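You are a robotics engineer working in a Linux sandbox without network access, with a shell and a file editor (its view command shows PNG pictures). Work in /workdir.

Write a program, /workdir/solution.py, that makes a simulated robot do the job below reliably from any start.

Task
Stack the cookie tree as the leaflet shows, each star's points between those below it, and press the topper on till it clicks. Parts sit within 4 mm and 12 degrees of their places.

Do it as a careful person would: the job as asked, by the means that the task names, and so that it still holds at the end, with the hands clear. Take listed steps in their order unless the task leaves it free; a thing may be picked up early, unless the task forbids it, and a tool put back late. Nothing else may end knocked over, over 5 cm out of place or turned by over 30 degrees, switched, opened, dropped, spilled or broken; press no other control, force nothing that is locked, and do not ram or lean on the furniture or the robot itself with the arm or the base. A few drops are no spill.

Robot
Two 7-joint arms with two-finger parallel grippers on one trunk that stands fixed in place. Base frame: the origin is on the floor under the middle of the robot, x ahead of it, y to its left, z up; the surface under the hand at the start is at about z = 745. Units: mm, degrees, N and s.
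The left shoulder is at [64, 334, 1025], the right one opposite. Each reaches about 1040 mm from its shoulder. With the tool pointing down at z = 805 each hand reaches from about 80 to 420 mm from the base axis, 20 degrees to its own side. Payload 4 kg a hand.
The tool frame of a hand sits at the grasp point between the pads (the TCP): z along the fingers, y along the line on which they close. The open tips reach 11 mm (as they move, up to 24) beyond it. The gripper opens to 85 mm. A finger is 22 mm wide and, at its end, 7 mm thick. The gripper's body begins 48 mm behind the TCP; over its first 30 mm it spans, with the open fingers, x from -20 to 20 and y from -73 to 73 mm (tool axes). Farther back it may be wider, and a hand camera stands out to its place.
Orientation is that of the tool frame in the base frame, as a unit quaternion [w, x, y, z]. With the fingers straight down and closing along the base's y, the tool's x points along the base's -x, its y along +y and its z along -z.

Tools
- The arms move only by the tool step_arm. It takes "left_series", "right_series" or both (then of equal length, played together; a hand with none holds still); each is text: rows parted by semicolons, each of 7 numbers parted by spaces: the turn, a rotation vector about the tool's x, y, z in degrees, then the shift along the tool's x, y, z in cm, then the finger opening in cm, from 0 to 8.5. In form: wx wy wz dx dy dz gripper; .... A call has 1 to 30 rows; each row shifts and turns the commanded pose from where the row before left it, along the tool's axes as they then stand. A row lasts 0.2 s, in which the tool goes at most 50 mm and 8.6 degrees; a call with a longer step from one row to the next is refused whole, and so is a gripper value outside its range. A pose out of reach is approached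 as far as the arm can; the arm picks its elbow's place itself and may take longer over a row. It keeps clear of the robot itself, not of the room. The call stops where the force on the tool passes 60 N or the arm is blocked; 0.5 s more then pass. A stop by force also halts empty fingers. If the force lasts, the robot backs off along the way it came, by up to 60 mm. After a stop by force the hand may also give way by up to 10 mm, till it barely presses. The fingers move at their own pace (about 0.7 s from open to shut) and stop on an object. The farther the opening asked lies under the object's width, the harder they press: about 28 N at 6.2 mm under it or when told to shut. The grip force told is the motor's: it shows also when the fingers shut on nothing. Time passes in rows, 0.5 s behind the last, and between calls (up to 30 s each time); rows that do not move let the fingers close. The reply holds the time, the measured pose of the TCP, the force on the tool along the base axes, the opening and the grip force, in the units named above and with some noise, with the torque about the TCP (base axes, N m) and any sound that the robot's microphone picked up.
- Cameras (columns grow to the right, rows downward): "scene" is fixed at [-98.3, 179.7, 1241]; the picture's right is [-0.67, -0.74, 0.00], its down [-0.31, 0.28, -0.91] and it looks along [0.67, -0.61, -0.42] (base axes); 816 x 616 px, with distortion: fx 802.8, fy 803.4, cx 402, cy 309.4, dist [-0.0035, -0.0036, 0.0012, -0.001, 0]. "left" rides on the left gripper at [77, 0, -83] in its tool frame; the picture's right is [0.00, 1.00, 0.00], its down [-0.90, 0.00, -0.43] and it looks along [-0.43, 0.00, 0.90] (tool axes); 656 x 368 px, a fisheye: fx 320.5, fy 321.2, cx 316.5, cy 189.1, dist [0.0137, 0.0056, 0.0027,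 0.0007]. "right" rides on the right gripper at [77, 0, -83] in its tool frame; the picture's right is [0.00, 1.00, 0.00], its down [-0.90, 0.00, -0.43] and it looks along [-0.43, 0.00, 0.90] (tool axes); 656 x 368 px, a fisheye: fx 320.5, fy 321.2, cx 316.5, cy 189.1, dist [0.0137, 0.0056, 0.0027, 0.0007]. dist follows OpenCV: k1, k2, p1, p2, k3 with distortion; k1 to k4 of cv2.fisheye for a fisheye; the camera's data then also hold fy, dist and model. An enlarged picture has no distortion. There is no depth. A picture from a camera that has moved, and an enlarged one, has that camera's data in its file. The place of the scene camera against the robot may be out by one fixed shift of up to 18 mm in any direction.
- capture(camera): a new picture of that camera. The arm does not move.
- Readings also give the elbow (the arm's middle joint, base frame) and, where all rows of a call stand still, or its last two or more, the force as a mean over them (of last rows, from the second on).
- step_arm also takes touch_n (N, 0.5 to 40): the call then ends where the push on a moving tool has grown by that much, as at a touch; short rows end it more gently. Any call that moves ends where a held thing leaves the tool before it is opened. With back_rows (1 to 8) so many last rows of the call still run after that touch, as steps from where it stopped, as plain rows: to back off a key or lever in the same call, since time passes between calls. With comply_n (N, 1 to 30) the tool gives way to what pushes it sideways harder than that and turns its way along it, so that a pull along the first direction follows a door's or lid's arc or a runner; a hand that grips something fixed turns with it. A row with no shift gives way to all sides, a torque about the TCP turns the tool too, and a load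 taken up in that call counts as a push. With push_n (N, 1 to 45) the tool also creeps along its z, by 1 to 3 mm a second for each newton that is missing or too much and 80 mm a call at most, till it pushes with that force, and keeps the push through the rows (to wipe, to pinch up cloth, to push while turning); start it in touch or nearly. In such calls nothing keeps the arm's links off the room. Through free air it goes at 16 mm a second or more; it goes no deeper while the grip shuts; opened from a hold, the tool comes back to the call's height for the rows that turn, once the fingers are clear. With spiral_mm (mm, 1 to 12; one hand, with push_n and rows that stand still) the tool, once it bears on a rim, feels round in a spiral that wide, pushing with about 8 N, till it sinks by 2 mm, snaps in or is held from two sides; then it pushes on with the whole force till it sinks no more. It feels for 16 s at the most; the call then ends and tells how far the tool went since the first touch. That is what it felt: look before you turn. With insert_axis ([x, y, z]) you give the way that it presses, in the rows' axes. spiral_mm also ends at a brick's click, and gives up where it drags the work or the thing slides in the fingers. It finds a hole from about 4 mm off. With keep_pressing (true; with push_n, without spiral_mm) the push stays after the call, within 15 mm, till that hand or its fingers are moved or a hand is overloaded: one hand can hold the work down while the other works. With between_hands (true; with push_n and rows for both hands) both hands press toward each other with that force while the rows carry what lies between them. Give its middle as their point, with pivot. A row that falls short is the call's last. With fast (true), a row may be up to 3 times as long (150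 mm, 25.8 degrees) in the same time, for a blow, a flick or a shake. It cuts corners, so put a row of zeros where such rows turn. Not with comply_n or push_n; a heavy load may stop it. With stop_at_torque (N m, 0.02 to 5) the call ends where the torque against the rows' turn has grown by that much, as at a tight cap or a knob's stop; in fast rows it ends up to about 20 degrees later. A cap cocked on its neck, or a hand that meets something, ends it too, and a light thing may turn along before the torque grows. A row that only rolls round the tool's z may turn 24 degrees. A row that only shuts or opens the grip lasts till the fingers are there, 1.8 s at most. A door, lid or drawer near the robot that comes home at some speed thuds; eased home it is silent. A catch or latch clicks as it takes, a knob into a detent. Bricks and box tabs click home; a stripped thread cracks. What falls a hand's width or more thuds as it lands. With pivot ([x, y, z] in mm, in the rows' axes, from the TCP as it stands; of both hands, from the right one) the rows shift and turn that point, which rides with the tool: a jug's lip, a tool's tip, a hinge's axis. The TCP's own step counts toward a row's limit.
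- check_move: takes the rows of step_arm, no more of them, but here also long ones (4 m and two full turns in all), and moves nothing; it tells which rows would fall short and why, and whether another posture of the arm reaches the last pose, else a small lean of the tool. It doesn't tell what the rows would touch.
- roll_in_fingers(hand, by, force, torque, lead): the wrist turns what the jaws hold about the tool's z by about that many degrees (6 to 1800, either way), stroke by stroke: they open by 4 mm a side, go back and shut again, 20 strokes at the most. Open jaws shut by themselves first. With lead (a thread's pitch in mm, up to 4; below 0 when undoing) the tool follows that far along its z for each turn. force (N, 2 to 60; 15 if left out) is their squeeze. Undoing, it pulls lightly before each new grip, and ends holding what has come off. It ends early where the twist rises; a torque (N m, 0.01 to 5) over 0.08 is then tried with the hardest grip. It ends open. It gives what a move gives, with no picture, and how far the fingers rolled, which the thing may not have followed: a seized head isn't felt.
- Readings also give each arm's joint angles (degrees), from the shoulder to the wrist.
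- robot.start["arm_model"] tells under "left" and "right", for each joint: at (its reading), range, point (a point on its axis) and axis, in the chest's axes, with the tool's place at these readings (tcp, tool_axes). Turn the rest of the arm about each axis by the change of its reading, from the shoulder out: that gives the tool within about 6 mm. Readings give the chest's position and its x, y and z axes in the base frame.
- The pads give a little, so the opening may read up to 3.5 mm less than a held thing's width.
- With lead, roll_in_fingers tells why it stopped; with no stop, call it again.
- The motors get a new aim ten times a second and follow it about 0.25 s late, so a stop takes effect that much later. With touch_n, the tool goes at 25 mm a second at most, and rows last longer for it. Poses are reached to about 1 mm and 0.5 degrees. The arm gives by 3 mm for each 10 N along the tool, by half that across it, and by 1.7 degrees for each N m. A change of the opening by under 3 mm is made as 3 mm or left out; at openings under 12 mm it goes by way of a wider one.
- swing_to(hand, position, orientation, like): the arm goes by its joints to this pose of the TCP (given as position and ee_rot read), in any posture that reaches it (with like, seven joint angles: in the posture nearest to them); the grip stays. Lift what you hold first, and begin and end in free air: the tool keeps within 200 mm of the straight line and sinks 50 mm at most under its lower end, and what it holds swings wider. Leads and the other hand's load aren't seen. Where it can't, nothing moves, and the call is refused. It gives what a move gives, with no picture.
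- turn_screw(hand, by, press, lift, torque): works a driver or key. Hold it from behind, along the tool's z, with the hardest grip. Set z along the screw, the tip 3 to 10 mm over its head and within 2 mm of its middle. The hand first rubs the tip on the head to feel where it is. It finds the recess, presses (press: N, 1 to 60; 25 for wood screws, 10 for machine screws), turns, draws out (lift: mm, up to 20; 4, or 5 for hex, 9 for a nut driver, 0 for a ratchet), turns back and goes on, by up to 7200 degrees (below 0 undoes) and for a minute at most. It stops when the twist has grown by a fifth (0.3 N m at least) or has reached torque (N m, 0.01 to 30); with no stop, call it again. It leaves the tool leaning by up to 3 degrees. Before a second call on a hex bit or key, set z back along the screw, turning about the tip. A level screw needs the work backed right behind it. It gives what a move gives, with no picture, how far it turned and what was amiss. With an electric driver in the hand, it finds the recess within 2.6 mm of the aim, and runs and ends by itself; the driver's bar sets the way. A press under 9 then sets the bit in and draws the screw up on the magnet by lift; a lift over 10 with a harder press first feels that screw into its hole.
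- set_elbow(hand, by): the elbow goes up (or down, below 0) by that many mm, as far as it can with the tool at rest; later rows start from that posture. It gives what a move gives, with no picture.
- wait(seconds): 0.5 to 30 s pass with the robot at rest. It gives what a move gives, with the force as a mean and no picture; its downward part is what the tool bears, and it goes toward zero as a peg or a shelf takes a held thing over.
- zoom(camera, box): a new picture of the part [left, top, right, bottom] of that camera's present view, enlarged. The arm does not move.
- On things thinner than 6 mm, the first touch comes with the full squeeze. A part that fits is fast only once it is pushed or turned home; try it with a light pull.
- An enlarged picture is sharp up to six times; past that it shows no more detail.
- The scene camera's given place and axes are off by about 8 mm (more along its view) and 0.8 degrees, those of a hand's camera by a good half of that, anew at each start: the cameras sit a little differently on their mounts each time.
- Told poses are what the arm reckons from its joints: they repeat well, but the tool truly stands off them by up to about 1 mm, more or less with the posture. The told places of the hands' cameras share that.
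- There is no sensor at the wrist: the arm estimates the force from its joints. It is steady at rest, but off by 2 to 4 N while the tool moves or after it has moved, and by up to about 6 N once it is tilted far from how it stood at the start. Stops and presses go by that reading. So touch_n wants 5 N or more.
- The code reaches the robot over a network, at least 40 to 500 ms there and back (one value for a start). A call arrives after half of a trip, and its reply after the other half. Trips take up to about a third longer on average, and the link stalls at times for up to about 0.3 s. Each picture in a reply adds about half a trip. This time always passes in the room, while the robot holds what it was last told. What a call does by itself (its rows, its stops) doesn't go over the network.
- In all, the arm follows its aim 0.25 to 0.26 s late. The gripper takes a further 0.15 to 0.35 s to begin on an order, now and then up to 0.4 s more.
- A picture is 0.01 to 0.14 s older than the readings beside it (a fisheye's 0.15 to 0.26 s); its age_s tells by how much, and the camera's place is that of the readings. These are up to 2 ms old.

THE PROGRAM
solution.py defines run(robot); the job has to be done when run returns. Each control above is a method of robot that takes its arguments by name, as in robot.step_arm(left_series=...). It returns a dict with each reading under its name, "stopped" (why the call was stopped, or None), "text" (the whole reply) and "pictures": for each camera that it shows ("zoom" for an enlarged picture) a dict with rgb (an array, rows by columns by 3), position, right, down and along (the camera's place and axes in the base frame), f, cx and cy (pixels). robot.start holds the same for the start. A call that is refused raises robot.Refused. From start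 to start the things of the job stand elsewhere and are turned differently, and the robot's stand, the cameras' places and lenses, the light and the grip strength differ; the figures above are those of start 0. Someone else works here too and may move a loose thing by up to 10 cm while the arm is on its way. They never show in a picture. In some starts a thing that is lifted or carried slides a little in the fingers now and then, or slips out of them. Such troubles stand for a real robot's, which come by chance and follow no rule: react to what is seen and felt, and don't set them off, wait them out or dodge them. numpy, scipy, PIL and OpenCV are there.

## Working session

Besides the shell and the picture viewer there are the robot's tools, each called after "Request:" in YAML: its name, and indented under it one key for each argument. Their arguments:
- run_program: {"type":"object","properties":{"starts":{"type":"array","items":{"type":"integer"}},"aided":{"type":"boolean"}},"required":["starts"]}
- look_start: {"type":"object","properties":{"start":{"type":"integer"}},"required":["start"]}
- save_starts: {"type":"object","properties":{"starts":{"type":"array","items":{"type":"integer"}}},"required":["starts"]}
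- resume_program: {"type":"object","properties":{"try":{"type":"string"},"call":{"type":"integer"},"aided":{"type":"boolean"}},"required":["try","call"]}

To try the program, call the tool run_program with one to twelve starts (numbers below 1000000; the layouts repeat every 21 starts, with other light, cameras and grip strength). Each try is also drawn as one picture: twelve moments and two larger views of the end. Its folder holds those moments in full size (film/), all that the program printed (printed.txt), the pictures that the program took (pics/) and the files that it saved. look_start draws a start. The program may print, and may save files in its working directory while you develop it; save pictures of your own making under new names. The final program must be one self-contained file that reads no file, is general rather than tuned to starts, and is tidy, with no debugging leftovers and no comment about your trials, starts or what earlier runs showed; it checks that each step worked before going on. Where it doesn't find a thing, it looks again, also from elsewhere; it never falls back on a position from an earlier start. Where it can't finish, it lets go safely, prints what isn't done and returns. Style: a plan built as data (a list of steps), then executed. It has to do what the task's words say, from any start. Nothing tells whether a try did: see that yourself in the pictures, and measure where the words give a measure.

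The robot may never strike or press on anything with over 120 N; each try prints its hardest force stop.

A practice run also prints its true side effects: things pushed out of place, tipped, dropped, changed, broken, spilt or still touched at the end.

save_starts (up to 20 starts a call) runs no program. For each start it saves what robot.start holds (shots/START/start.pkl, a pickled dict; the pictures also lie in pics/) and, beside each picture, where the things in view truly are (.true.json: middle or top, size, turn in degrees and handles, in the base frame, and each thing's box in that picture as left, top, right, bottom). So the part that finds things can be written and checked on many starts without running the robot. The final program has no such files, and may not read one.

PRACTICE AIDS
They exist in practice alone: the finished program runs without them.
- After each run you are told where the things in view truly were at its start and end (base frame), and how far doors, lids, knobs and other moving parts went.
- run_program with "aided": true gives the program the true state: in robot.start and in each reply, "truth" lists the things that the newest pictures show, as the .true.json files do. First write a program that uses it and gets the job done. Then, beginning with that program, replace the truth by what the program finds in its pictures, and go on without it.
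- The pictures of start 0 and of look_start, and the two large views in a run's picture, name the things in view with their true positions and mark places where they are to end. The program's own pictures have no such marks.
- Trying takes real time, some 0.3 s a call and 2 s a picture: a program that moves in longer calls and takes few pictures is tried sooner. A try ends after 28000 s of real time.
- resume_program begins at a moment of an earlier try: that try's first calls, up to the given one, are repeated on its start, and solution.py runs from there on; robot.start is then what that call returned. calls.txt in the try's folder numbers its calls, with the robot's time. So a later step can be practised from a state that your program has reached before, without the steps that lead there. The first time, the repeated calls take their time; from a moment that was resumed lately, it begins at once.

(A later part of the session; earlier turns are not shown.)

```bash
cd /workdir; cat > show.py <<'E'
import json,sys,glob,pickle
for s in map(int,sys.argv[1:]):
    T={}
    for c in ['scene','left','right']:
        try: d=json.load(open(f'shots/{s}/pics/000_{c}.true.json'))
        except: continue
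        for t in d['things']:
            T[(t['name'],tuple(t['centre']))]=t
    d=pickle.load(open(f'shots/{s}/start.pkl','rb'))
    o=[]
    for k,t in sorted(T.items()):
        n=t['name'].split()[0]
        if n in('broad','medium','small','tiny'): continue
        o.append(f"{n}({t['centre'][0]:.0f},{t['centre'][1]:.0f},{t['centre'][2]:.0f}"+(f" y{t['yaw']:.0f}" if n!='ring' else '')+(f" T{t['tilt']}" if t['tilt'] else '')+")")
    print(s,len(T),' '.join(o))
    print('    L',[round(v) for v in d['left_position']],d['left_ee_rot'],'R',[round(v) for v in d['right_position']],d['right_ee_rot'],'chest',d['chest position'],d['chest axes'][0])
E
python3 show.py $(seq 0 23)
```

```text
0 15 giant(572,-190,766 y-90) gold(532,-790,781 y-90) large(572,-680,766 y-77) marble(621,-436,832 y2) pale(627,-195,753 y-90) ring(379,-664,751) ring(448,-482,751) ring(472,-24,751) ring(514,-390,751) ring(554,-862,751) ring(798,-780,751)
    L [452, -83, 1099] [0.0, 0.0, 1.0, 0.0] R [363, -482, 1084] [-0.001, 0.001, 1.0, 0.0] chest [0.1, -0.0, 1024.7] [1.0, -0.0002, 0.0]
1 16 dark(578,-712,753 y-79) giant(572,-190,766 y-90) gold(495,-864,781 y50) large(525,-727,766 y-66) marble(506,-446,832 y-177) pale(627,-195,753 y-90) ring(488,-13,751) ring(541,-619,761) ring(647,-392,751) ring(663,-336,758 T40) ring(712,-376,751) ring(720,-463,751)
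    L [374, -43, 1041] [0.0, -0.001, 1.0, 0.0] R [405, -563, 1088] [0.0, 0.0, 1.0, 0.0] chest [-0.1, -0.0, 1024.7] [1.0, -0.0002, 0.0]
2 16 dark(541,-676,753 y-90) giant(576,-191,766 y-90) gold(438,-803,781 y-77) large(486,-681,766 y-77) marble(588,-424,832 y-88) pale(631,-196,753 y-90) ring(393,-224,751) ring(451,-479,751) ring(470,-383,751) ring(648,-805,761) ring(707,-475,751) ring(794,-22,751)
    L [453, -75, 1047] [-0.001, 0.001, 1.0, 0.0] R [362, -512, 999] [0.0, -0.001, 1.0, 0.0] chest [0.0, -0.1, 1024.7] [1.0, -0.0002, 0.0]
3 16 dark(627,-675,753 y-90) giant(572,-190,766 y-90) gold(522,-785,781 y-172) large(572,-680,766 y-77) marble(549,-434,832 y-96) pale(627,-195,753 y-90) ring(396,-404,751) ring(399,-556,751) ring(449,-242,751) ring(488,-16,751) ring(622,-817,757 T37) ring(664,-503,751)
    L [454, -72, 1049] [0.0, 0.001, 1.0, 0.0] R [436, -451, 1084] [0.001, 0.0, 1.0, -0.001] chest [0.1, -0.2, 1024.9] [1.0, 0.0, 0.0]
4 15 giant(572,-240,766 y-90) gold(522,-874,781 y-89) large(561,-764,766 y-76) marble(562,-495,832 y-98) pale(627,-245,753 y-90) ring(442,-134,751) ring(448,-532,751) ring(450,-346,751) ring(546,-135,761) ring(723,-429,751) ring(792,-751,751)
    L [454, -73, 1076] [0.0, 0.0, 1.0, 0.0] R [440, -491, 1098] [0.0, 0.0, 1.0, 0.0] chest [-0.1, -0.1, 1024.8] [1.0, -0.0002, 0.0]
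5 16 dark(613,-681,753 y-90) giant(532,-173,766 y-101) gold(518,-796,781 y-90) large(558,-686,766 y-77) marble(623,-434,832 y-91) pale(585,-188,753 y-101) ring(375,-451,751) ring(442,-831,751) ring(509,-29,758 T54) ring(515,-490,751) ring(555,-565,761) ring(754,-861,751)
    L [376, -6, 1043] [0.0, 0.0, 1.0, -0.001] R [444, -633, 993] [0.0, 0.0, 1.0, 0.0] chest [-0.1, 0.0, 1024.8] [1.0, -0.0002, 0.0]
6 15 giant(572,-190,766 y-90) gold(532,-790,781 y-90) large(572,-680,766 y-77) marble(677,-444,832 y176) pale(627,-195,753 y-90) ring(389,-396,751) ring(452,-467,751) ring(533,-860,751) ring(545,-392,751) ring(670,-829,751) ring(732,-36,751)
    L [374, -33, 1004] [0.0, 0.0, 1.0, 0.0] R [213, -780, 1029] [0.0, 0.0, 1.0, 0.001] chest [0.1, -0.0, 1024.7] [1.0, -0.0002, 0.0]
7 15 giant(552,-294,766 y-91) gold(455,-918,781 y139) large(532,-820,766 y-88) marble(550,-533,832 y-92) pale(607,-300,753 y-91) ring(428,-622,751) ring(531,-704,761) ring(675,-696,756 T31) ring(688,-580,751) ring(692,-494,751) ring(768,-126,751)
    L [374, -38, 990] [0.0, 0.001, 1.0, 0.0] R [448, -483, 1098] [0.0, -0.001, 1.0, 0.0] chest [-0.1, -0.1, 1024.9] [1.0, -0.0002, 0.0]
8 15 giant(511,-245,766 y-93) gold(532,-890,781 y-90) large(572,-780,766 y-77) marble(620,-531,832 y-102) pale(566,-252,753 y-93) ring(433,-474,751) ring(449,-562,751) ring(454,-785,751) ring(505,-514,751) ring(739,-489,751) ring(762,-251,751)
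    L [375, -32, 1041] [0.0, 0.0, 1.0, 0.0] R [434, -480, 1082] [0.0, 0.0, 1.0, 0.0] chest [0.0, 0.1, 1024.8] [1.0, 0.0, 0.0]
9 16 dark(627,-725,753 y-90) giant(478,-217,766 y-72) gold(532,-840,781 y-90) large(572,-730,766 y-77) marble(563,-485,832 y-89) pale(532,-205,753 y-72) ring(390,-566,751) ring(418,-494,751) ring(456,-80,758 T46) ring(555,-936,751) ring(701,-453,751) ring(718,-583,757 T38)
    L [373, -46, 1021] [0.0, 0.0, 1.0, 0.0] R [448, -604, 1032] [-0.001, 0.0, 1.0, 0.001] chest [-0.1, -0.2, 1024.4] [1.0, -0.0002, 0.0]
10 16 dark(627,-675,753 y-90) giant(499,-138,766 y-92) gold(532,-790,781 y-90) large(572,-680,766 y-77) marble(540,-427,832 y-82) pale(554,-145,753 y-92) ring(373,-693,751) ring(405,-352,751) ring(519,-883,751) ring(682,-387,751) ring(855,-654,751) ring(860,-125,751)
    L [374, -39, 1037] [0.0, 0.0, 1.0, 0.0] R [349, -494, 1053] [-0.001, 0.001, 1.0, 0.0] chest [0.3, -0.1, 1024.9] [1.0, -0.0002, 0.0]
11 16 dark(618,-669,753 y-94) giant(572,-190,766 y-90) gold(516,-778,781 y-94) large(563,-671,766 y-81) marble(579,-421,832 y-85) pale(627,-195,753 y-90) ring(342,-452,751) ring(425,-314,751) ring(499,-14,751) ring(542,-864,751) ring(736,-428,751) ring(812,-731,751)
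    L [375, -26, 1036] [-0.001, 0.0, 1.0, 0.001] R [477, -582, 1006] [0.0, 0.0, 1.0, 0.0] chest [0.0, -0.1, 1024.8] [1.0, 0.0, 0.0]
12 16 dark(627,-675,753 y-90) giant(572,-190,766 y-90) gold(532,-790,781 y-90) large(572,-680,766 y-77) marble(568,-430,832 y-84) pale(627,-195,753 y-90) ring(460,-622,751) ring(509,-10,751) ring(612,-817,757 T39) ring(645,5,751) ring(689,-391,751) ring(696,-493,751)
    L [451, -88, 1030] [0.0, 0.0, 1.0, 0.0] R [394, -491, 1078] [0.0, 0.0, 1.0, 0.0] chest [-0.1, 0.1, 1024.7] [1.0, -0.0002, 0.0]
13 15 giant(572,-190,766 y-90) gold(532,-790,781 y-90) large(572,-680,766 y-77) marble(587,-437,832 y-98) pale(627,-195,753 y-90) ring(362,-723,751) ring(426,-459,751) ring(452,-687,751) ring(465,-236,751) ring(572,-847,751) ring(862,-164,751)
    L [540, -67, 1071] [0.0, -0.001, 1.0, 0.001] R [426, -461, 1092] [0.0, -0.001, 1.0, 0.0] chest [-0.1, -0.0, 1024.6] [1.0, 0.0, 0.0]
14 15 giant(569,-217,766 y-92) gold(408,-865,781 y-95) large(457,-758,766 y-82) marble(649,-472,832 y-174) pale(624,-224,753 y-92) ring(373,-371,751) ring(404,-507,751) ring(486,-873,761) ring(569,-112,761) ring(679,-629,751) ring(733,-74,757 T90)
    L [543, -9, 1067] [0.001, 0.001, 1.0, -0.001] R [432, -456, 1094] [0.001, 0.001, 1.0, -0.001] chest [0.1, 0.0, 1024.7] [1.0, 0.0, 0.0]
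15 16 dark(591,-709,753 y-82) giant(576,-176,766 y-90) gold(522,-841,781 y-22) large(537,-721,766 y-69) marble(579,-422,832 y-94) pale(631,-181,753 y-90) ring(400,-375,751) ring(472,-407,751) ring(528,-299,761) ring(708,-516,751) ring(737,-454,751) ring(741,-793,757 T38)
    L [533, -105, 992] [0.0, -0.001, 1.0, 0.0] R [440, -539, 1098] [0.0, 0.001, 1.0, -0.001] chest [-0.1, 0.0, 1024.9] [1.0, -0.0002, 0.0]
16 16 dark(627,-725,753 y-90) giant(565,-253,766 y-89) gold(554,-833,781 y-123) large(572,-730,766 y-77) marble(585,-487,832 y-95) pale(620,-256,753 y-89) ring(367,-370,751) ring(386,-550,751) ring(443,-420,751) ring(449,-839,751) ring(523,-165,761) ring(610,-52,751)
    L [374, -36, 1041] [0.0, 0.001, 1.0, 0.0] R [512, -552, 992] [0.0, 0.0, 1.0, 0.0] chest [-0.0, -0.1, 1024.8] [1.0, -0.0002, 0.0]
17 16 dark(624,-654,753 y-90) giant(530,-139,766 y-98) gold(528,-768,781 y-90) large(569,-658,766 y-77) marble(408,-392,832 y-178) pale(584,-151,753 y-98) ring(590,-444,751) ring(598,1,757 T90) ring(638,-373,751) ring(727,-344,751) ring(768,-142,751) ring(794,-737,751)
    L [375, -24, 1032] [0.0, 0.001, 1.0, 0.0] R [465, -598, 1079] [0.0, 0.0, 1.0, 0.0] chest [0.1, -0.0, 1024.8] [1.0, -0.0002, 0.0]
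18 15 giant(622,-190,766 y-90) gold(583,-835,781 y-88) large(619,-724,766 y-75) marble(608,-440,832 y-92) pale(677,-195,753 y-90) ring(423,-630,751) ring(445,-221,751) ring(475,-402,751) ring(499,-270,751) ring(744,-472,751) ring(776,-416,751)
    L [542, -30, 1091] [0.0, 0.0, 1.0, 0.0] R [263, -377, 1094] [0.0, 0.0, 1.0, 0.0] chest [-0.0, -0.1, 1024.8] [1.0, 0.0, 0.0]
19 16 dark(627,-675,753 y-90) giant(551,-186,766 y-91) gold(532,-790,781 y-90) large(572,-680,766 y-77) marble(615,-433,832 y-83) pale(606,-192,753 y-91) ring(415,-577,751) ring(445,-523,751) ring(471,-326,757 T44) ring(612,4,751) ring(738,-808,761) ring(835,-710,751)
    L [373, -48, 1019] [0.0, 0.0, 1.0, 0.0] R [425, -582, 1071] [0.0, 0.0, 1.0, 0.0] chest [0.0, -0.2, 1024.9] [1.0, 0.0, 0.0]
20 16 dark(617,-715,753 y-94) giant(572,-190,766 y-90) gold(504,-811,781 y13) large(562,-716,766 y-81) marble(550,-427,832 y-92) pale(627,-195,753 y-90) ring(352,-600,751) ring(374,-445,751) ring(419,-362,751) ring(445,-266,751) ring(690,-389,751) ring(778,-723,751)
    L [452, -85, 1045] [0.0, 0.0, 1.0, 0.0] R [499, -563, 1023] [0.0, 0.0, 1.0, 0.0] chest [-0.0, 0.0, 1024.8] [1.0, -0.0002, 0.0]
21 16 dark(627,-675,753 y-90) giant(572,-190,766 y-90) gold(532,-790,781 y-90) large(572,-680,766 y-77) marble(621,-436,832 y2) pale(627,-195,753 y-90) ring(379,-664,751) ring(449,-482,751) ring(472,-24,751) ring(514,-390,751) ring(554,-862,751) ring(798,-780,751)
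    L [544, -30, 1078] [0.001, -0.002, 1.0, -0.001] R [434, -505, 1064] [0.0, 0.0, 1.0, 0.0] chest [-0.0, 0.0, 1024.7] [1.0, 0.0, 0.0]
22 16 dark(578,-712,753 y-79) giant(572,-190,766 y-90) gold(495,-864,781 y50) large(525,-727,766 y-66) marble(506,-446,832 y-177) pale(627,-195,753 y-90) ring(488,-13,751) ring(541,-619,761) ring(647,-392,751) ring(663,-336,758 T40) ring(712,-376,751) ring(720,-463,751)
    L [374, -48, 1000] [0.0, 0.0, 1.0, 0.0] R [415, -464, 1080] [0.001, 0.0, 1.0, 0.0] chest [0.0, 0.2, 1024.8] [1.0, -0.0002, 0.0]
23 16 dark(541,-676,753 y-90) giant(576,-191,766 y-90) gold(438,-803,781 y-77) large(486,-681,766 y-77) marble(588,-424,832 y-88) pale(631,-196,753 y-90) ring(393,-224,751) ring(451,-479,751) ring(470,-383,751) ring(648,-805,761) ring(707,-475,751) ring(794,-22,751)
    L [374, -42, 1032] [0.0, 0.0, 1.0, 0.001] R [384, -591, 1025] [0.0, 0.0, 1.0, 0.0] chest [0.0, -0.1, 1024.9] [1.0, -0.0002, 0.0]
```

View /workdir/pics/m1.png

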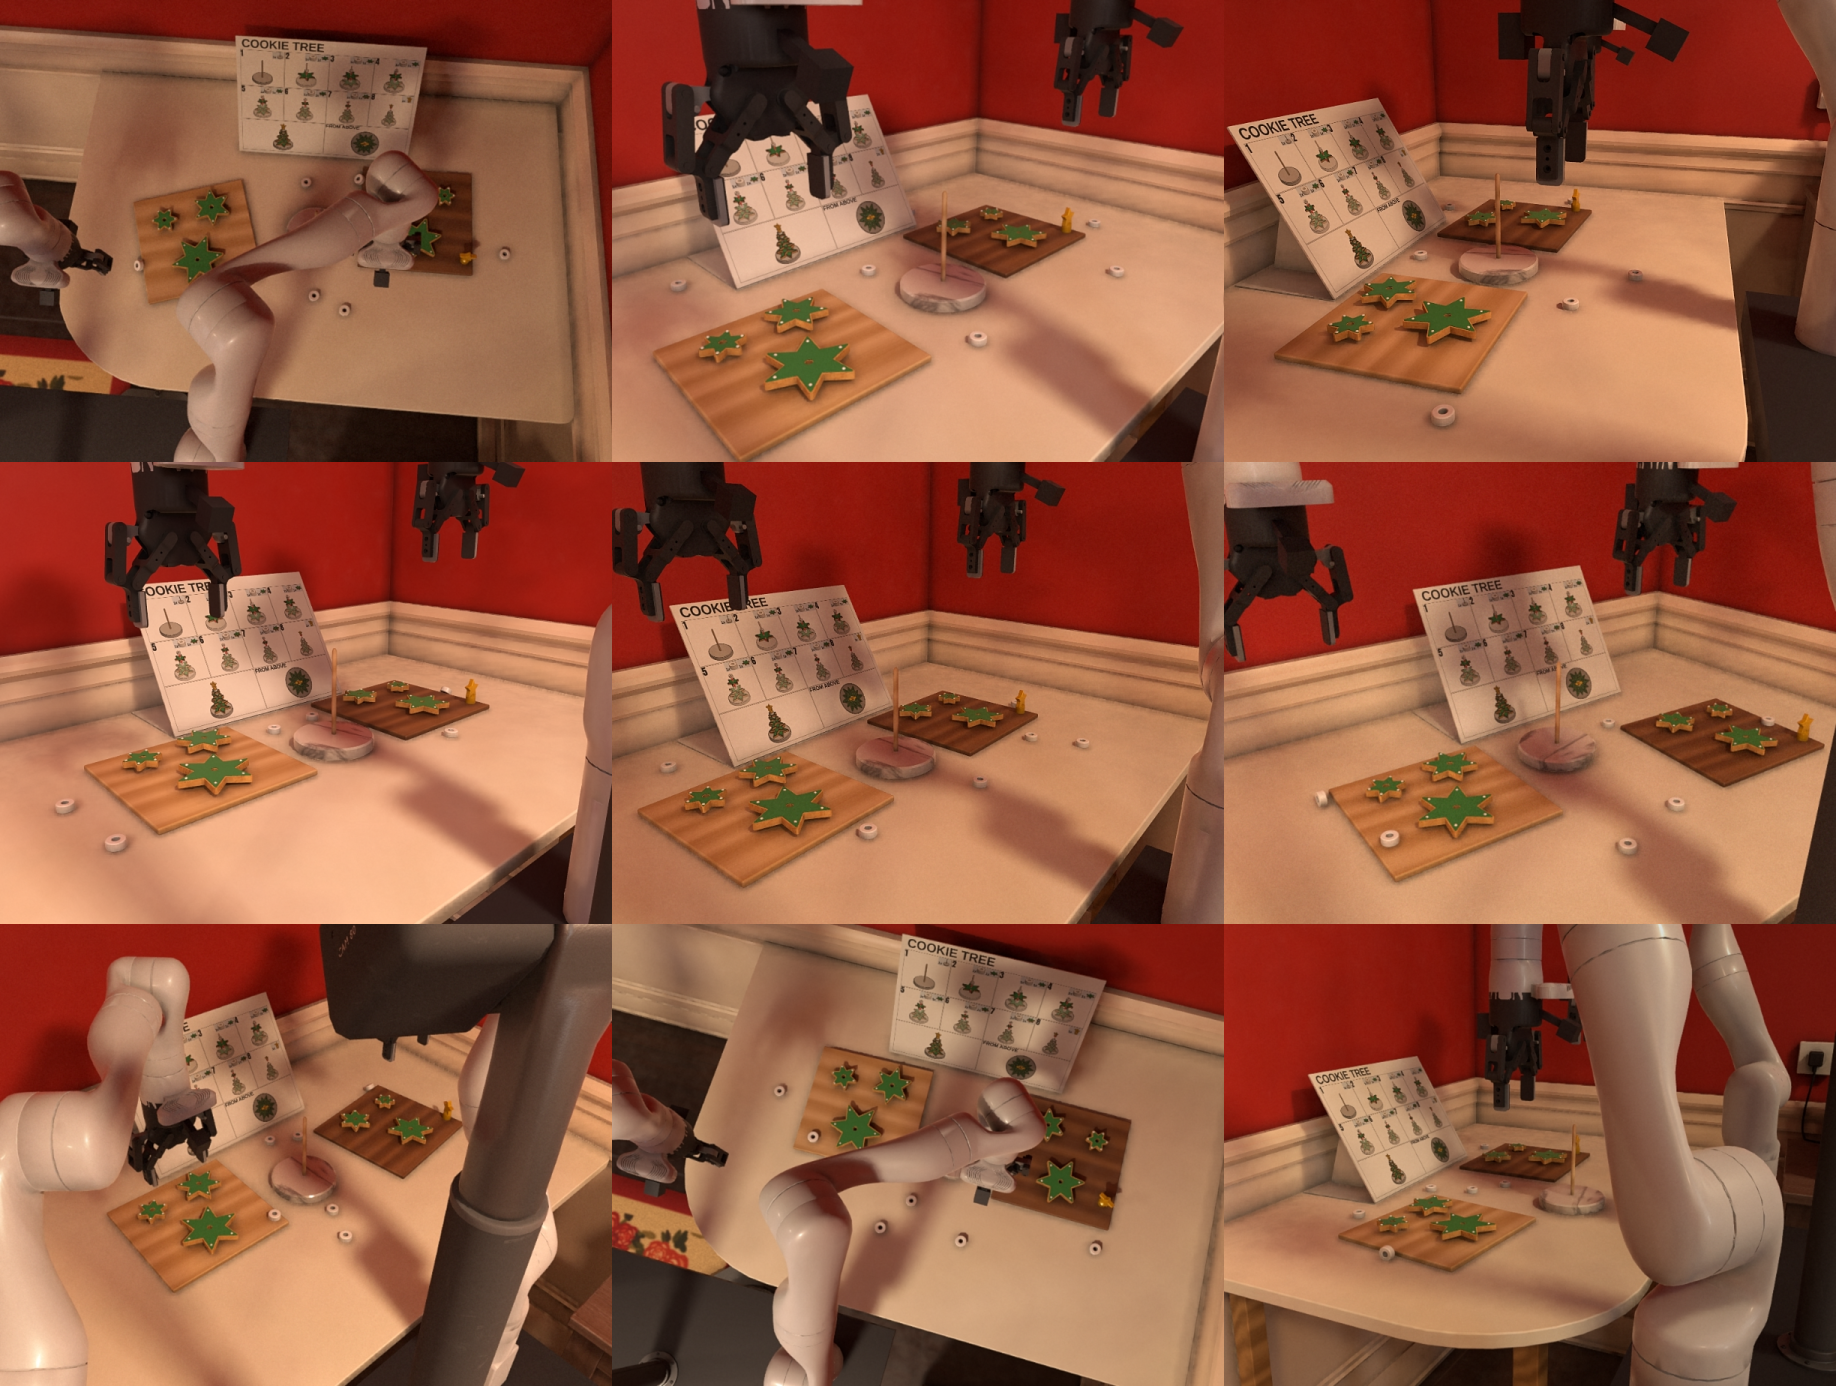

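```bash
cd /workdir; cat > solution.py <<'E'
import numpy as np
def run(robot):
    print([m for m in dir(robot) if not m.startswith('_')])
    r=robot.step_arm(left_series=";".join(["0 0 0 0 3 -1 8.5"]*8))
    print(r['text'])
    for box in ([110,90,290,226],[240,90,420,226],[140,190,320,326],[260,170,440,306],[180,240,340,360],[320,230,460,390],[570,250,640,310],[180,380,310,470]):
        r=robot.zoom(camera='scene',box=box)
    print(r['text']); print({k:(v if k!='rgb' else v.shape) for k,v in r['pictures']['zoom'].items()})
    r=robot.zoom(camera='right',box=[270,200,420,350])
    print(r['text']); print({k:(v if k!='rgb' else v.shape) for k,v in r['pictures']['zoom'].items()})
    r=robot.step_arm(right_series=";".join(["0 -5 0 -2 0 0 8.5"]*8))
    print(r['text'])
    r=robot.capture(camera='right')
    print(r['text'])
E
```

```text
(no output)
```

Request:
run_program:
  starts: [0]
  aided: true

```text
start 0: the program ran to its end; ended at 7 s after 12 calls; force stops 0; side effects: none; picture: runs/003_start0/film.png
truly, at the start (base frame, mm): marble cookie stand middle [621.0, -436.0, 832.0], turned 2.0 degrees; giant star cookie middle [572.0, -190.0, 766.0], turned -90.0 degrees; ring mint middle [514.0, -390.0, 751.0], turned 92.0 degrees; large star cookie middle [572.0, -680.0, 766.0], turned -77.0 degrees; ring mint middle [448.0, -482.0, 751.0], turned 142.0 degrees; broad star cookie middle [694.0, -245.0, 766.0], turned -64.0 degrees; ring mint middle [472.0, -24.0, 751.0], turned 108.0 degrees; medium star cookie middle [694.0, -625.0, 766.0], turned -51.0 degrees; ring mint middle [554.0, -862.0, 751.0], turned -73.0 degrees; small star cookie middle [687.0, -130.0, 766.0], turned -38.0 degrees; ring mint middle [379.0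, -664.0, 751.0], turned 99.0 degrees; tiny star cookie middle [687.0, -740.0, 766.0], turned -25.0 degrees; ring mint middle [798.0, -780.0, 751.0], turned -16.0 degrees; gold sugar topper middle [532.0, -790.0, 781.0], turned -90.0 degrees; pale cooling board middle [627.0, -195.0, 753.0], turned -90.0 degrees
truly, at the end (base frame, mm): marble cookie stand middle [621.0, -436.0, 832.0], turned 2.0 degrees; giant star cookie middle [572.0, -190.0, 766.0], turned -90.0 degrees; ring mint middle [514.0, -390.0, 751.0], turned 92.0 degrees; large star cookie middle [572.0, -680.0, 766.0], turned -77.0 degrees; ring mint middle [448.0, -482.0, 751.0], turned 142.0 degrees; broad star cookie middle [694.0, -245.0, 766.0], turned -64.0 degrees; ring mint middle [472.0, -24.0, 751.0], turned 108.0 degrees; medium star cookie middle [694.0, -625.0, 766.0], turned -51.0 degrees; ring mint middle [554.0, -862.0, 751.0], turned -73.0 degrees; small star cookie middle [687.0, -130.0, 766.0], turned -38.0 degrees; ring mint middle [379.0, -664.0, 751.0], turned 99.0 degrees; tiny star cookie middle [687.0, -740.0, 766.0], turned -25.0 degrees; ring mint middle [798.0, -780.0, 751.0], turned -16.0 degrees; gold sugar topper middle [532.0, -790.0, 781.0], turned -90.0 degrees; dark cooling board middle [627.0, -675.0, 753.0], turned -90.0 degrees
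['Refused', 'start']
time_s: 3.0
left_position: [452.1, 156.9, 1179.3]
left_ee_rot: [0.0, 0.0, 1.0, 0.0]
left_wrist_force: [-0.1, -0.8, -0.5]
left_moment: [0.06, 0.03, -0.03]
left_opening: 85.2
left_grip_force: 0.1
left_joint angles: [28.3, 16.5, 7.1, 62.5, -2.1, 101.2, 158.1]
left_elbow: [167.7, 278.0, 1427.9]
right_position: [362.8, -481.7, 1084.2]
right_ee_rot: [-0.001, 0.001, 1.0, 0.0]
right_wrist_force: [1.2, -0.5, 0.2]
right_moment: [0.06, 0.2, -0.01]
right_opening: 85.2
right_grip_force: 0.0
right_joint angles: [-0.1, 3.5, 28.8, 96.2, -1.7, 80.8, -151.0]
right_elbow: [89.1, -336.0, 1445.1]
left joints allow a turn about the tool's z of: [20.0, -360.0]
chest position: [0.1, -0.0, 1024.7]
chest axes: [[1.0, 0.0, 0.0], [0.0, 1.0, 0.0], [0.0, 0.0, 1.0]]
6.28 times; it has an f, cx and cy of its own
{'position': array([ -98.3,  179.7, 1241. ]), 'right': array([-0.6741, -0.7386,  0.    ]), 'down': array([-0.3117,  0.2845, -0.9066]), 'along': array([ 0.6696, -0.6111, -0.422 ]), 'f': 5041.7, 'cx': 1393.2, 'cy': -418.9, 'age_s': 0.097, 'rgb': (612, 816, 3)}
3.85 times; it has an f, cx and cy of its own
{'position': array([ 286.1, -481.5, 1168.2]), 'right': array([3.8e-03, 1.0e+00, 3.0e-04]), 'down': array([ 0.9035, -0.0036,  0.4286]), 'along': array([ 0.4286, -0.0014, -0.9035]), 'f': 1232.9, 'cx': 200.9, 'cy': -42.0, 'age_s': 0.244, 'rgb': (656, 656, 3)}
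time_s: 7.1
left_position: [452.2, 156.7, 1179.3]
left_ee_rot: [0.0, 0.0, 1.0, 0.0]
left_wrist_force: [-0.2, -0.6, -0.3]
left_moment: [0.01, 0.03, -0.05]
left_opening: 85.2
left_grip_force: 0.0
left_joint angles: [28.3, 16.5, 7.1, 62.5, -2.1, 101.2, 158.1]
left_elbow: [167.7, 278.0, 1427.9]
right_position: [512.8, -482.6, 1131.9]
right_ee_rot: [0.339, 0.0, 0.941, -0.001]
right_wrist_force: [0.6, -1.1, -0.3]
right_moment: [0.08, -0.14, 0.07]
right_opening: 85.2
right_grip_force: 0.1
right_joint angles: [-1.1, -2.1, 29.0, 105.7, -26.1, 43.7, -135.8]
right_elbow: [47.0, -336.0, 1444.8]
right joints allow a turn about the tool's z of: [40.0, -310.0]
chest position: [0.1, -0.0, 1024.7]
chest axes: [[1.0, 0.0, 0.0], [0.0, 1.0, 0.0], [0.0, 0.0, 1.0]]
taken
```

```bash
cd /workdir; ls runs/003_start0 runs/003_start0/pics; cat runs/003_start0/calls.txt | cut -c1-200; python3 - <<'E'
import cv2,numpy as np,glob
f=sorted(glob.glob('runs/003_start0/pics/*zoom*.png'));print(f)
ims=[cv2.resize(cv2.imread(x),(816,616)) for x in f[:4]]
cv2.imwrite('pics/leaf.png',np.vstack([np.hstack(ims[:2]),np.hstack(ims[2:4])]))
ims=[cv2.resize(cv2.imread(x),(816,616)) for x in f[4:8]]
cv2.imwrite('pics/leaf2.png',np.vstack([np.hstack(ims[:2]),np.hstack(ims[2:4])]))
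E
```

```text
runs/003_start0:
calls.txt
film
film.png
pics
printed.txt
solution.py

runs/003_start0/pics:
000_left.json
000_left.png
000_right.json
000_right.png
000_scene.json
000_scene.png
002_zoom.json
002_zoom.png
003_zoom.json
003_zoom.png
004_zoom.json
004_zoom.png
005_zoom.json
005_zoom.png
006_zoom.json
006_zoom.png
007_zoom.json
007_zoom.png
008_zoom.json
008_zoom.png
009_zoom.json
009_zoom.png
010_zoom.json
010_zoom.png
013_right.json
013_right.png
1 3.0 s step_arm
2 3.1 s zoom
3 3.3 s zoom
4 3.5 s zoom
5 3.7 s zoom
6 4.0 s zoom
7 4.2 s zoom
8 4.4 s zoom
9 4.6 s zoom
10 4.8 s zoom
11 7.1 s step_arm
12 7.3 s capture
['runs/003_start0/pics/002_zoom.png', 'runs/003_start0/pics/003_zoom.png', 'runs/003_start0/pics/004_zoom.png', 'runs/003_start0/pics/005_zoom.png', 'runs/003_start0/pics/006_zoom.png', 'runs/003_start0/pics/007_zoom.png', 'runs/003_start0/pics/008_zoom.png', 'runs/003_start0/pics/009_zoom.png', 'runs/003_start0/pics/010_zoom.png']
```

View /workdir/pics/leaf.png

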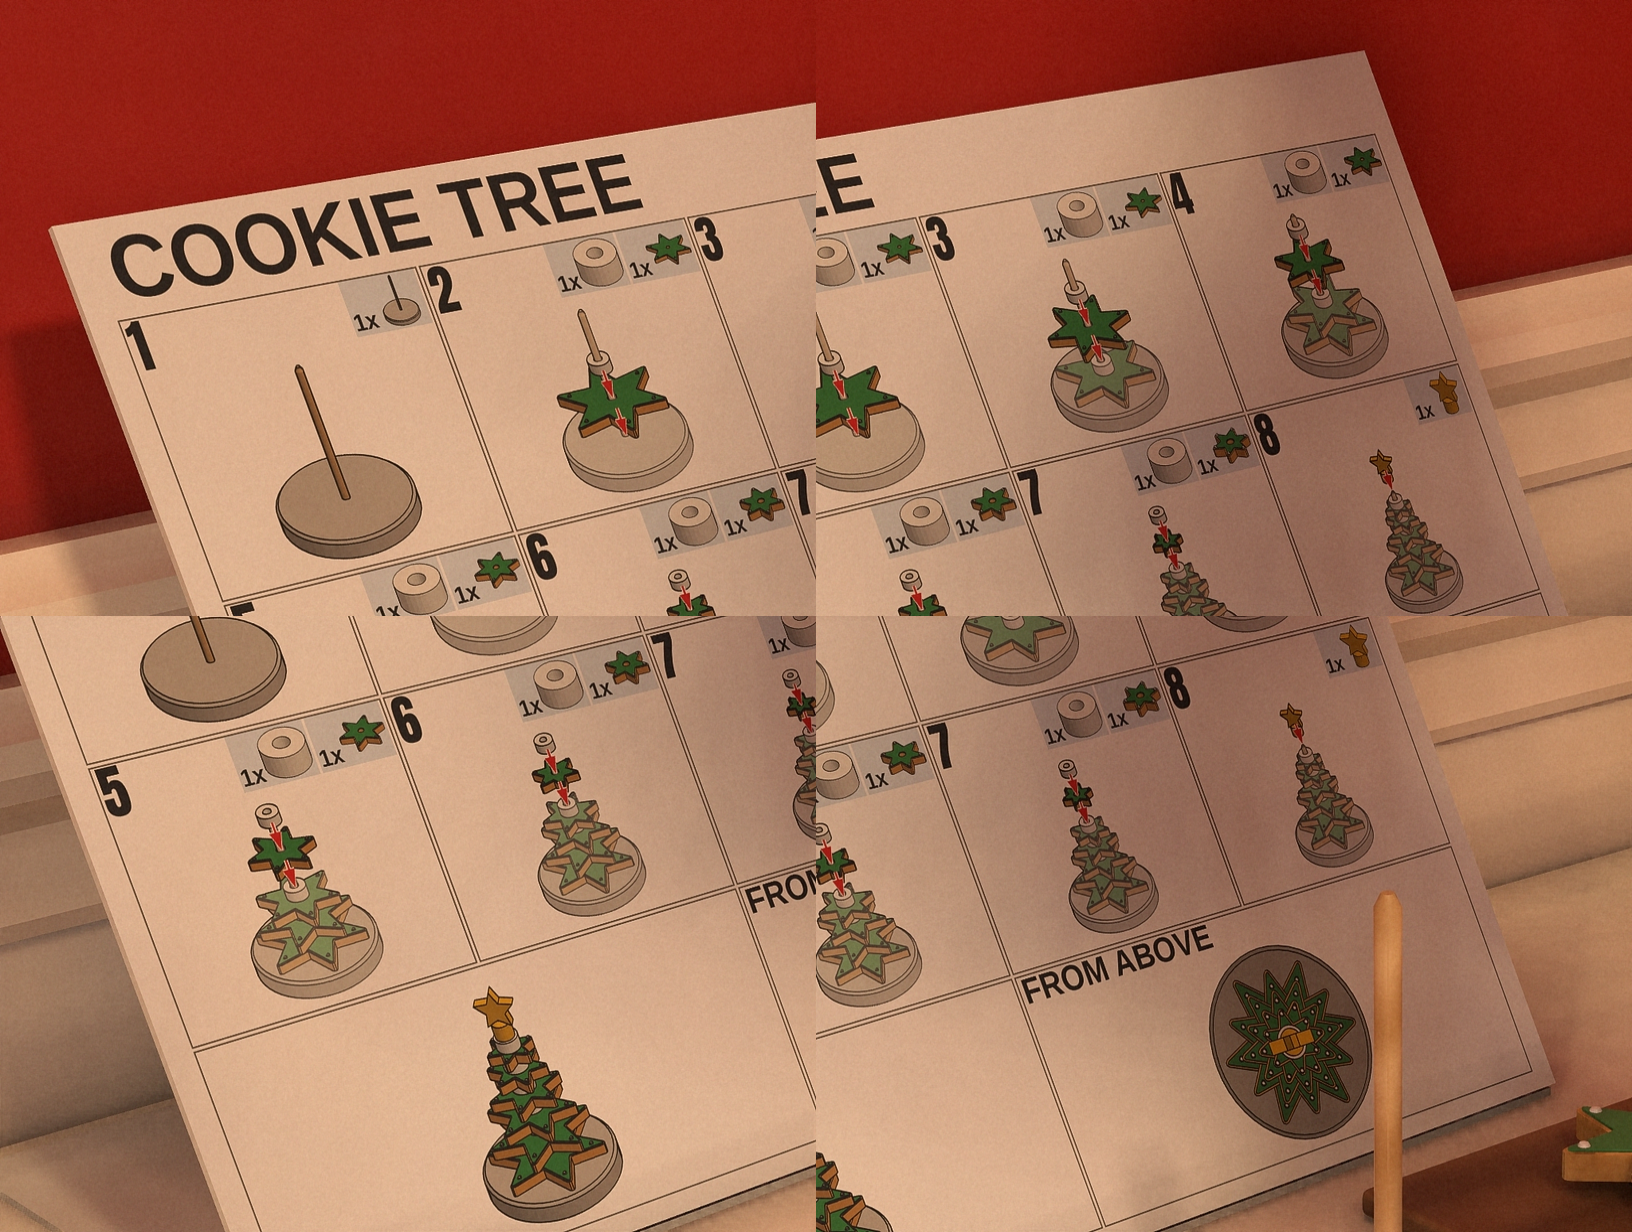

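View /workdir/pics/leaf2.png

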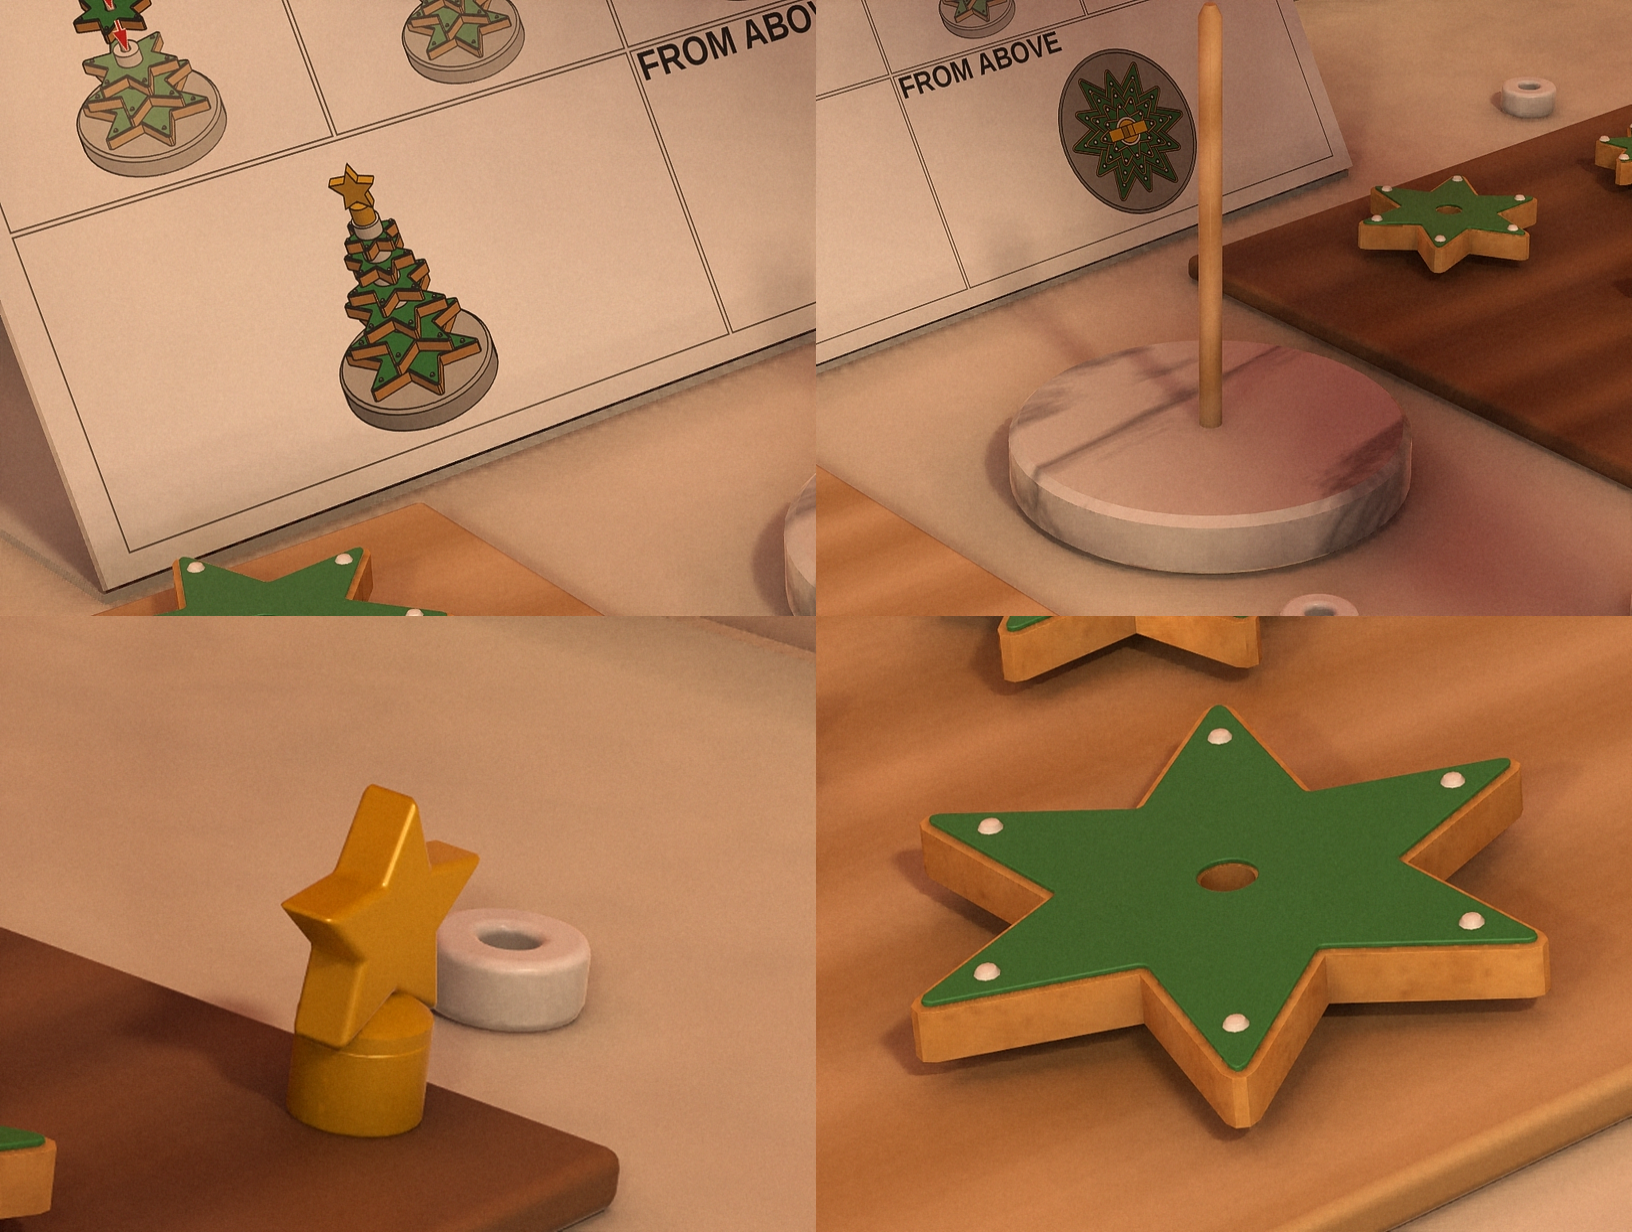

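```bash
mkdir -p /workdir/dev; cd /workdir; cat > dev/base.py <<'E'
import numpy as np, cv2, pickle
from scipy.spatial.transform import Rotation as Rot

def quat_R(q): return Rot.from_quat([q[1],q[2],q[3],q[0]]).as_matrix()
def tool_R(az,tilt):
    a,t=np.radians([az,tilt])
    z=np.array([np.sin(t)*np.cos(a),np.sin(t)*np.sin(a),-np.cos(t)])
    y=np.array([-np.sin(a),np.cos(a),0])
    return np.column_stack([np.cross(y,z),y,z])
class Arm:
    def __init__(s,robot,side):
        s.r=robot; s.side=side; s.take(robot.start); s.grip=s.open/10; s.log=[]
        s.grip=min(s.grip,8.5)
    def take(s,r):
        s.p=np.array(r[s.side+'_position'],float); s.R=quat_R(r[s.side+'_ee_rot']); s.open=r[s.side+'_opening']; s.q=r[s.side+'_joint angles']; s.F=r[s.side+'_wrist_force']; s.last=r
        return r
    def rows(s,p,R,mm=40,deg=7,n=None):
        p=np.asarray(p,float)
        rv=Rot.from_matrix(s.R.T@R).as_rotvec()
        n=n or max(1,int(np.ceil(max(np.linalg.norm(p-s.p)/mm,np.degrees(np.linalg.norm(rv))/deg))))
        out=[]
        for i in range(n):
            Ri=s.R@Rot.from_rotvec(rv*i/n).as_matrix()
            d=Ri.T@(p-s.p)/n/10
            out.append(' '.join(f'{v:.4f}' for v in [*np.degrees(rv)/n,*d,s.grip]))
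        return out
    def go(s,p,R=None,mm=40,deg=7,n=None,quiet=False,**kw):
        R=s.R if R is None else R
        rows=s.rows(p,R,mm,deg,n)
        for i in range(0,len(rows),30):
            r=s.take(s.r.step_arm(**{s.side+'_series':';'.join(rows[i:i+30])},**kw))
            if r['stopped']: break
        if not quiet: print(s.side,'go',np.round(p,1),'err',np.round(s.p-p,1),np.round(np.degrees(Rot.from_matrix(s.R@R.T).as_rotvec()),2),'F',s.F,'q',s.q,'op',s.open,r['stopped'],r['time_s'])
        return r
    def fingers(s,mm):
        s.grip=mm/10
        r=s.take(s.r.step_arm(**{s.side+'_series':f'0 0 0 0 0 0 {s.grip}'}))
        print('fingers',mm,s.open,r[s.side+'_grip_force'],r['stopped'],r['time_s'])
        return r
E
cat > dev/e1.py <<'E'
def run(robot):
    L=Arm(robot,'left'); R=Arm(robot,'right')
    r=robot.check_move(right_series="0 0 0 -60 0 0 8.5"); print({k:v for k,v in r.items() if k!='pictures'})
    r=robot.check_move(right_series="0 0 0 -6 0 0 8.5; 0 0 90 0 0 0 8.5"); print({k:v for k,v in r.items() if k!='pictures'})
    r=robot.check_move(right_series="0 0 0 -6 0 0 8.5"); print({k:v for k,v in r.items() if k!='pictures'})
    R.go([500,-450,1050],tool_R(0,0))
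    for i in range(3): R.go([500,-450,1050],tool_R(0,0))
    r=R.take(robot.wait(seconds=1)); print(R.p)
    for i in range(3): R.go(R.p,R.R)
    L.go([500,-100,1120],tool_R(0,0))
    L.go([500,-100,1120],tool_R(-90,0))
    L.go([500,-130,1060],tool_R(-90,65))
    robot.capture(camera='left')
    robot.zoom(camera='left',box=[156,29,476,349])
    R.go([500,-450,1050],tool_R(90,0))
    robot.zoom(camera='left',box=[156,29,476,349])
    R.fingers(25)
    robot.zoom(camera='left',box=[156,29,476,349])
    R.fingers(0)
    robot.zoom(camera='left',box=[156,29,476,349])
    r=robot.capture(camera='right'); print(r.keys())
E
cat dev/base.py dev/e1.py > solution.py
```

```text
(no output)
```

Request:
run_program:
  starts: [0]
  aided: true

```text
start 0: the program ran to its end; ended at 23 s after 23 calls; force stops 0; side effects: none; picture: runs/004_start0/film.png
truly, at the start (base frame, mm): marble cookie stand middle [621.0, -436.0, 832.0], turned 2.0 degrees; giant star cookie middle [572.0, -190.0, 766.0], turned -90.0 degrees; ring mint middle [514.0, -390.0, 751.0], turned 92.0 degrees; large star cookie middle [572.0, -680.0, 766.0], turned -77.0 degrees; ring mint middle [448.0, -482.0, 751.0], turned 142.0 degrees; broad star cookie middle [694.0, -245.0, 766.0], turned -64.0 degrees; ring mint middle [472.0, -24.0, 751.0], turned 108.0 degrees; medium star cookie middle [694.0, -625.0, 766.0], turned -51.0 degrees; ring mint middle [554.0, -862.0, 751.0], turned -73.0 degrees; small star cookie middle [687.0, -130.0, 766.0], turned -38.0 degrees; ring mint middle [379.0, -664.0, 751.0], turned 99.0 degrees; tiny star cookie middle [687.0, -740.0, 766.0], turned -25.0 degrees; ring mint middle [798.0, -780.0, 751.0], turned -16.0 degrees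; gold sugar topper middle [532.0, -790.0, 781.0], turned -90.0 degrees; pale cooling board middle [627.0, -195.0, 753.0], turned -90.0 degrees
truly, at the end (base frame, mm): marble cookie stand middle [621.0, -436.0, 832.0], turned 2.0 degrees; giant star cookie middle [572.0, -190.0, 766.0], turned -90.0 degrees; ring mint middle [514.0, -390.0, 751.0], turned 92.0 degrees; large star cookie middle [572.0, -680.0, 766.0], turned -77.0 degrees; ring mint middle [448.0, -482.0, 751.0], turned 142.0 degrees; broad star cookie middle [694.0, -245.0, 766.0], turned -64.0 degrees; ring mint middle [472.0, -24.0, 751.0], turned 108.0 degrees; medium star cookie middle [694.0, -625.0, 766.0], turned -51.0 degrees; ring mint middle [554.0, -862.0, 751.0], turned -73.0 degrees; small star cookie middle [687.0, -130.0, 766.0], turned -38.0 degrees; ring mint middle [379.0, -664.0, 751.0], turned 99.0 degrees; tiny star cookie middle [687.0, -740.0, 766.0], turned -25.0 degrees; ring mint middle [798.0, -780.0, 751.0], turned -16.0 degrees; gold sugar topper middle [532.0, -790.0, 781.0], turned -90.0 degrees; pale cooling board middle [627.0, -195.0, 753.0], turned -90.0 degrees; dark cooling board middle [627.0, -675.0, 753.0], turned -90.0 degrees
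_z': [761.0, 772.0]}, {'name': 'ring mint', 'centre': [379.0, -664.0, 751.0], 'size': [25.0, 25.0, 12.0], 'yaw': 99.0, 'tilt': 0, 'foot_top_z': [745.0, 757.0]}, {'name': 'tiny star cookie', 'centre': [687.0, -740.0, 766.0], 'size': [52.0, 47.0, 11.0], 'yaw': -25.0, 'tilt': 0, 'foot_top_z': [761.0, 772.0]}, {'name': 'ring mint', 'centre': [798.0, -780.0, 751.0], 'size': [25.0, 25.0, 12.0], 'yaw': -16.0, 'tilt': 0, 'foot_top_z': [745.0, 757.0]}, {'name': 'gold sugar topper', 'centre': [532.0, -790.0, 781.0], 'size': [40.0, 21.0, 52.0], 'yaw': -90.0, 'tilt': 0, 'foot_top_z': [755.0, 807.0]}, {'name': 'pale cooling board', 'centre': [627.0, -195.0, 753.0], 'size': [270.0, 260.0, 16.0], 'yaw': -90.0, 'tilt': 0, 'foot_top_z': [745.0, 761.0]}]}
right go [ 500 -450 1050] err [ 0.1 -0.3 -0.4] [-0.11  0.23 -0.11] F [0.3, -0.2, -1.1] q [2.3, 21.4, 26.2, 81.0, -9.3, 80.0, -156.1] op 85.2 None 2.0
right go [ 500 -450 1050] err [ 0.2 -0.1  0.4] [-0.11  0.11 -0.11] F [0.4, -0.4, -0.6] q [2.3, 21.3, 26.2, 81.0, -9.3, 79.9, -156.1] op 85.2 None 2.8
right go [ 500 -450 1050] err [-0.5  0.2  0.3] [ 0.34 -0.34  0.34] F [-0.1, 0.7, -0.6] q [2.0, 21.0, 26.1, 81.4, -9.6, 79.6, -155.4] op 85.2 None 3.7
right go [ 500 -450 1050] err [ 0.4  0.  -0.8] [-0.11  0.11 -0.11] F [0.0, 0.1, -0.2] q [2.3, 21.3, 26.2, 81.1, -9.3, 79.8, -156.1] op 85.2 None 4.5
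[ 500.3 -450.  1049.4]
right go [ 500.3 -450.  1049.4] err [0. 0. 0.] [0. 0. 0.] F [-0.1, 0.1, -0.2] q [2.3, 21.3, 26.2, 81.1, -9.3, 79.8, -156.1] op 85.2 None 7.0
right go [ 500.3 -450.  1049.4] err [0. 0. 0.] [0. 0. 0.] F [-0.1, 0.1, -0.3] q [2.3, 21.3, 26.2, 81.1, -9.3, 79.8, -156.1] op 85.2 None 7.8
right go [ 500.3 -450.  1049.4] err [0. 0. 0.] [0. 0. 0.] F [0.0, 0.2, -0.2] q [2.3, 21.3, 26.2, 81.1, -9.3, 79.8, -156.1] op 85.2 None 8.7
left go [ 500 -100 1120] err [-0.9  1.5 -0.9] [-0.23 -0.11 -0.11] F [-1.0, -1.3, 0.3] q [44.4, 53.1, 4.1, 8.1, -3.9, 118.6, 136.3] op 85.2 None 10.1
left go [ 500 -100 1120] err [-1.   1.5 -1. ] [-0.27  0.09 86.56] F [-0.8, -0.9, -0.6] q [44.4, 53.1, 3.9, 8.1, -3.7, 118.6, 139.7] op 85.2 None 10.9
left go [ 500 -130 1060] err [0.8 1.7 2.9] [3.   3.07 4.97] F [0.4, 0.4, -1.7] q [-5.9, 92.6, -127.7, 94.7, 91.0, 65.9, 175.4] op 85.2 None 15.5
right go [ 500 -450 1050] err [0.4 0.1 0.2] [0.08 0.08 0.  ] F [0.6, -1.0, -0.2] q [-9.1, 20.6, 9.3, 80.4, -3.3, 79.5, -71.6] op 85.2 None 19.1
fingers 25 24.8 0.1 None 20.8
fingers 0 0.0 22.7 None 22.5
dict_keys(['stopped', 'text', 'taken', 'truth', 'pictures'])
```

```bash
cd /workdir; d=$(ls -d runs/* | tail -1); echo $d; ls $d/pics/*.png
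```

```text
runs/004_start0
runs/004_start0/pics/000_left.png
runs/004_start0/pics/000_right.png
runs/004_start0/pics/000_scene.png
runs/004_start0/pics/017_left.png
runs/004_start0/pics/018_zoom.png
runs/004_start0/pics/020_zoom.png
runs/004_start0/pics/023_zoom.png
runs/004_start0/pics/025_zoom.png
runs/004_start0/pics/026_right.png
```

```bash
cd /workdir; d=runs/004_start0; head -3 $d/printed.txt | sed "s/'truth.*//"; python3 - <<'E'
import cv2,numpy as np,glob
f=sorted(glob.glob('runs/004_start0/pics/*zoom*.png'))
ims=[cv2.imread(x) for x in f]; print([i.shape for i in ims])
cv2.imwrite('pics/a.png',np.vstack([np.hstack(ims[:2]),np.hstack(ims[2:4])]))
E
```

```text
{'stopped': None, 'text': 'right hand would fall short: row 1 (row 1: joint 6 at its end (1 is at the shoulder); short by 286.0 mm and 0.0 degrees; no clear posture reaches the last pose from here)', 'right hand would fall short': 'row 1 (row 1: joint 6 at its end (1 is at the shoulder); short by 286.0 mm and 0.0 degrees; no clear posture reaches the last pose from here)', 
{'stopped': None, 'text': 'right hand would fall short: row 2 (row 2: joint 6, 7 at its end (1 is at the shoulder); short by 2.0 mm and 10.0 degrees; another posture of the arm reaches the last pose)', 'right hand would fall short': 'row 2 (row 2: joint 6, 7 at its end (1 is at the shoulder); short by 2.0 mm and 10.0 degrees; another posture of the arm reaches the last pose)', 
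{'stopped': None, 'text': 'every row is in reach', 'every row is in reach': '', 
[(656, 656, 3), (656, 656, 3), (656, 656, 3), (656, 656, 3)]
```

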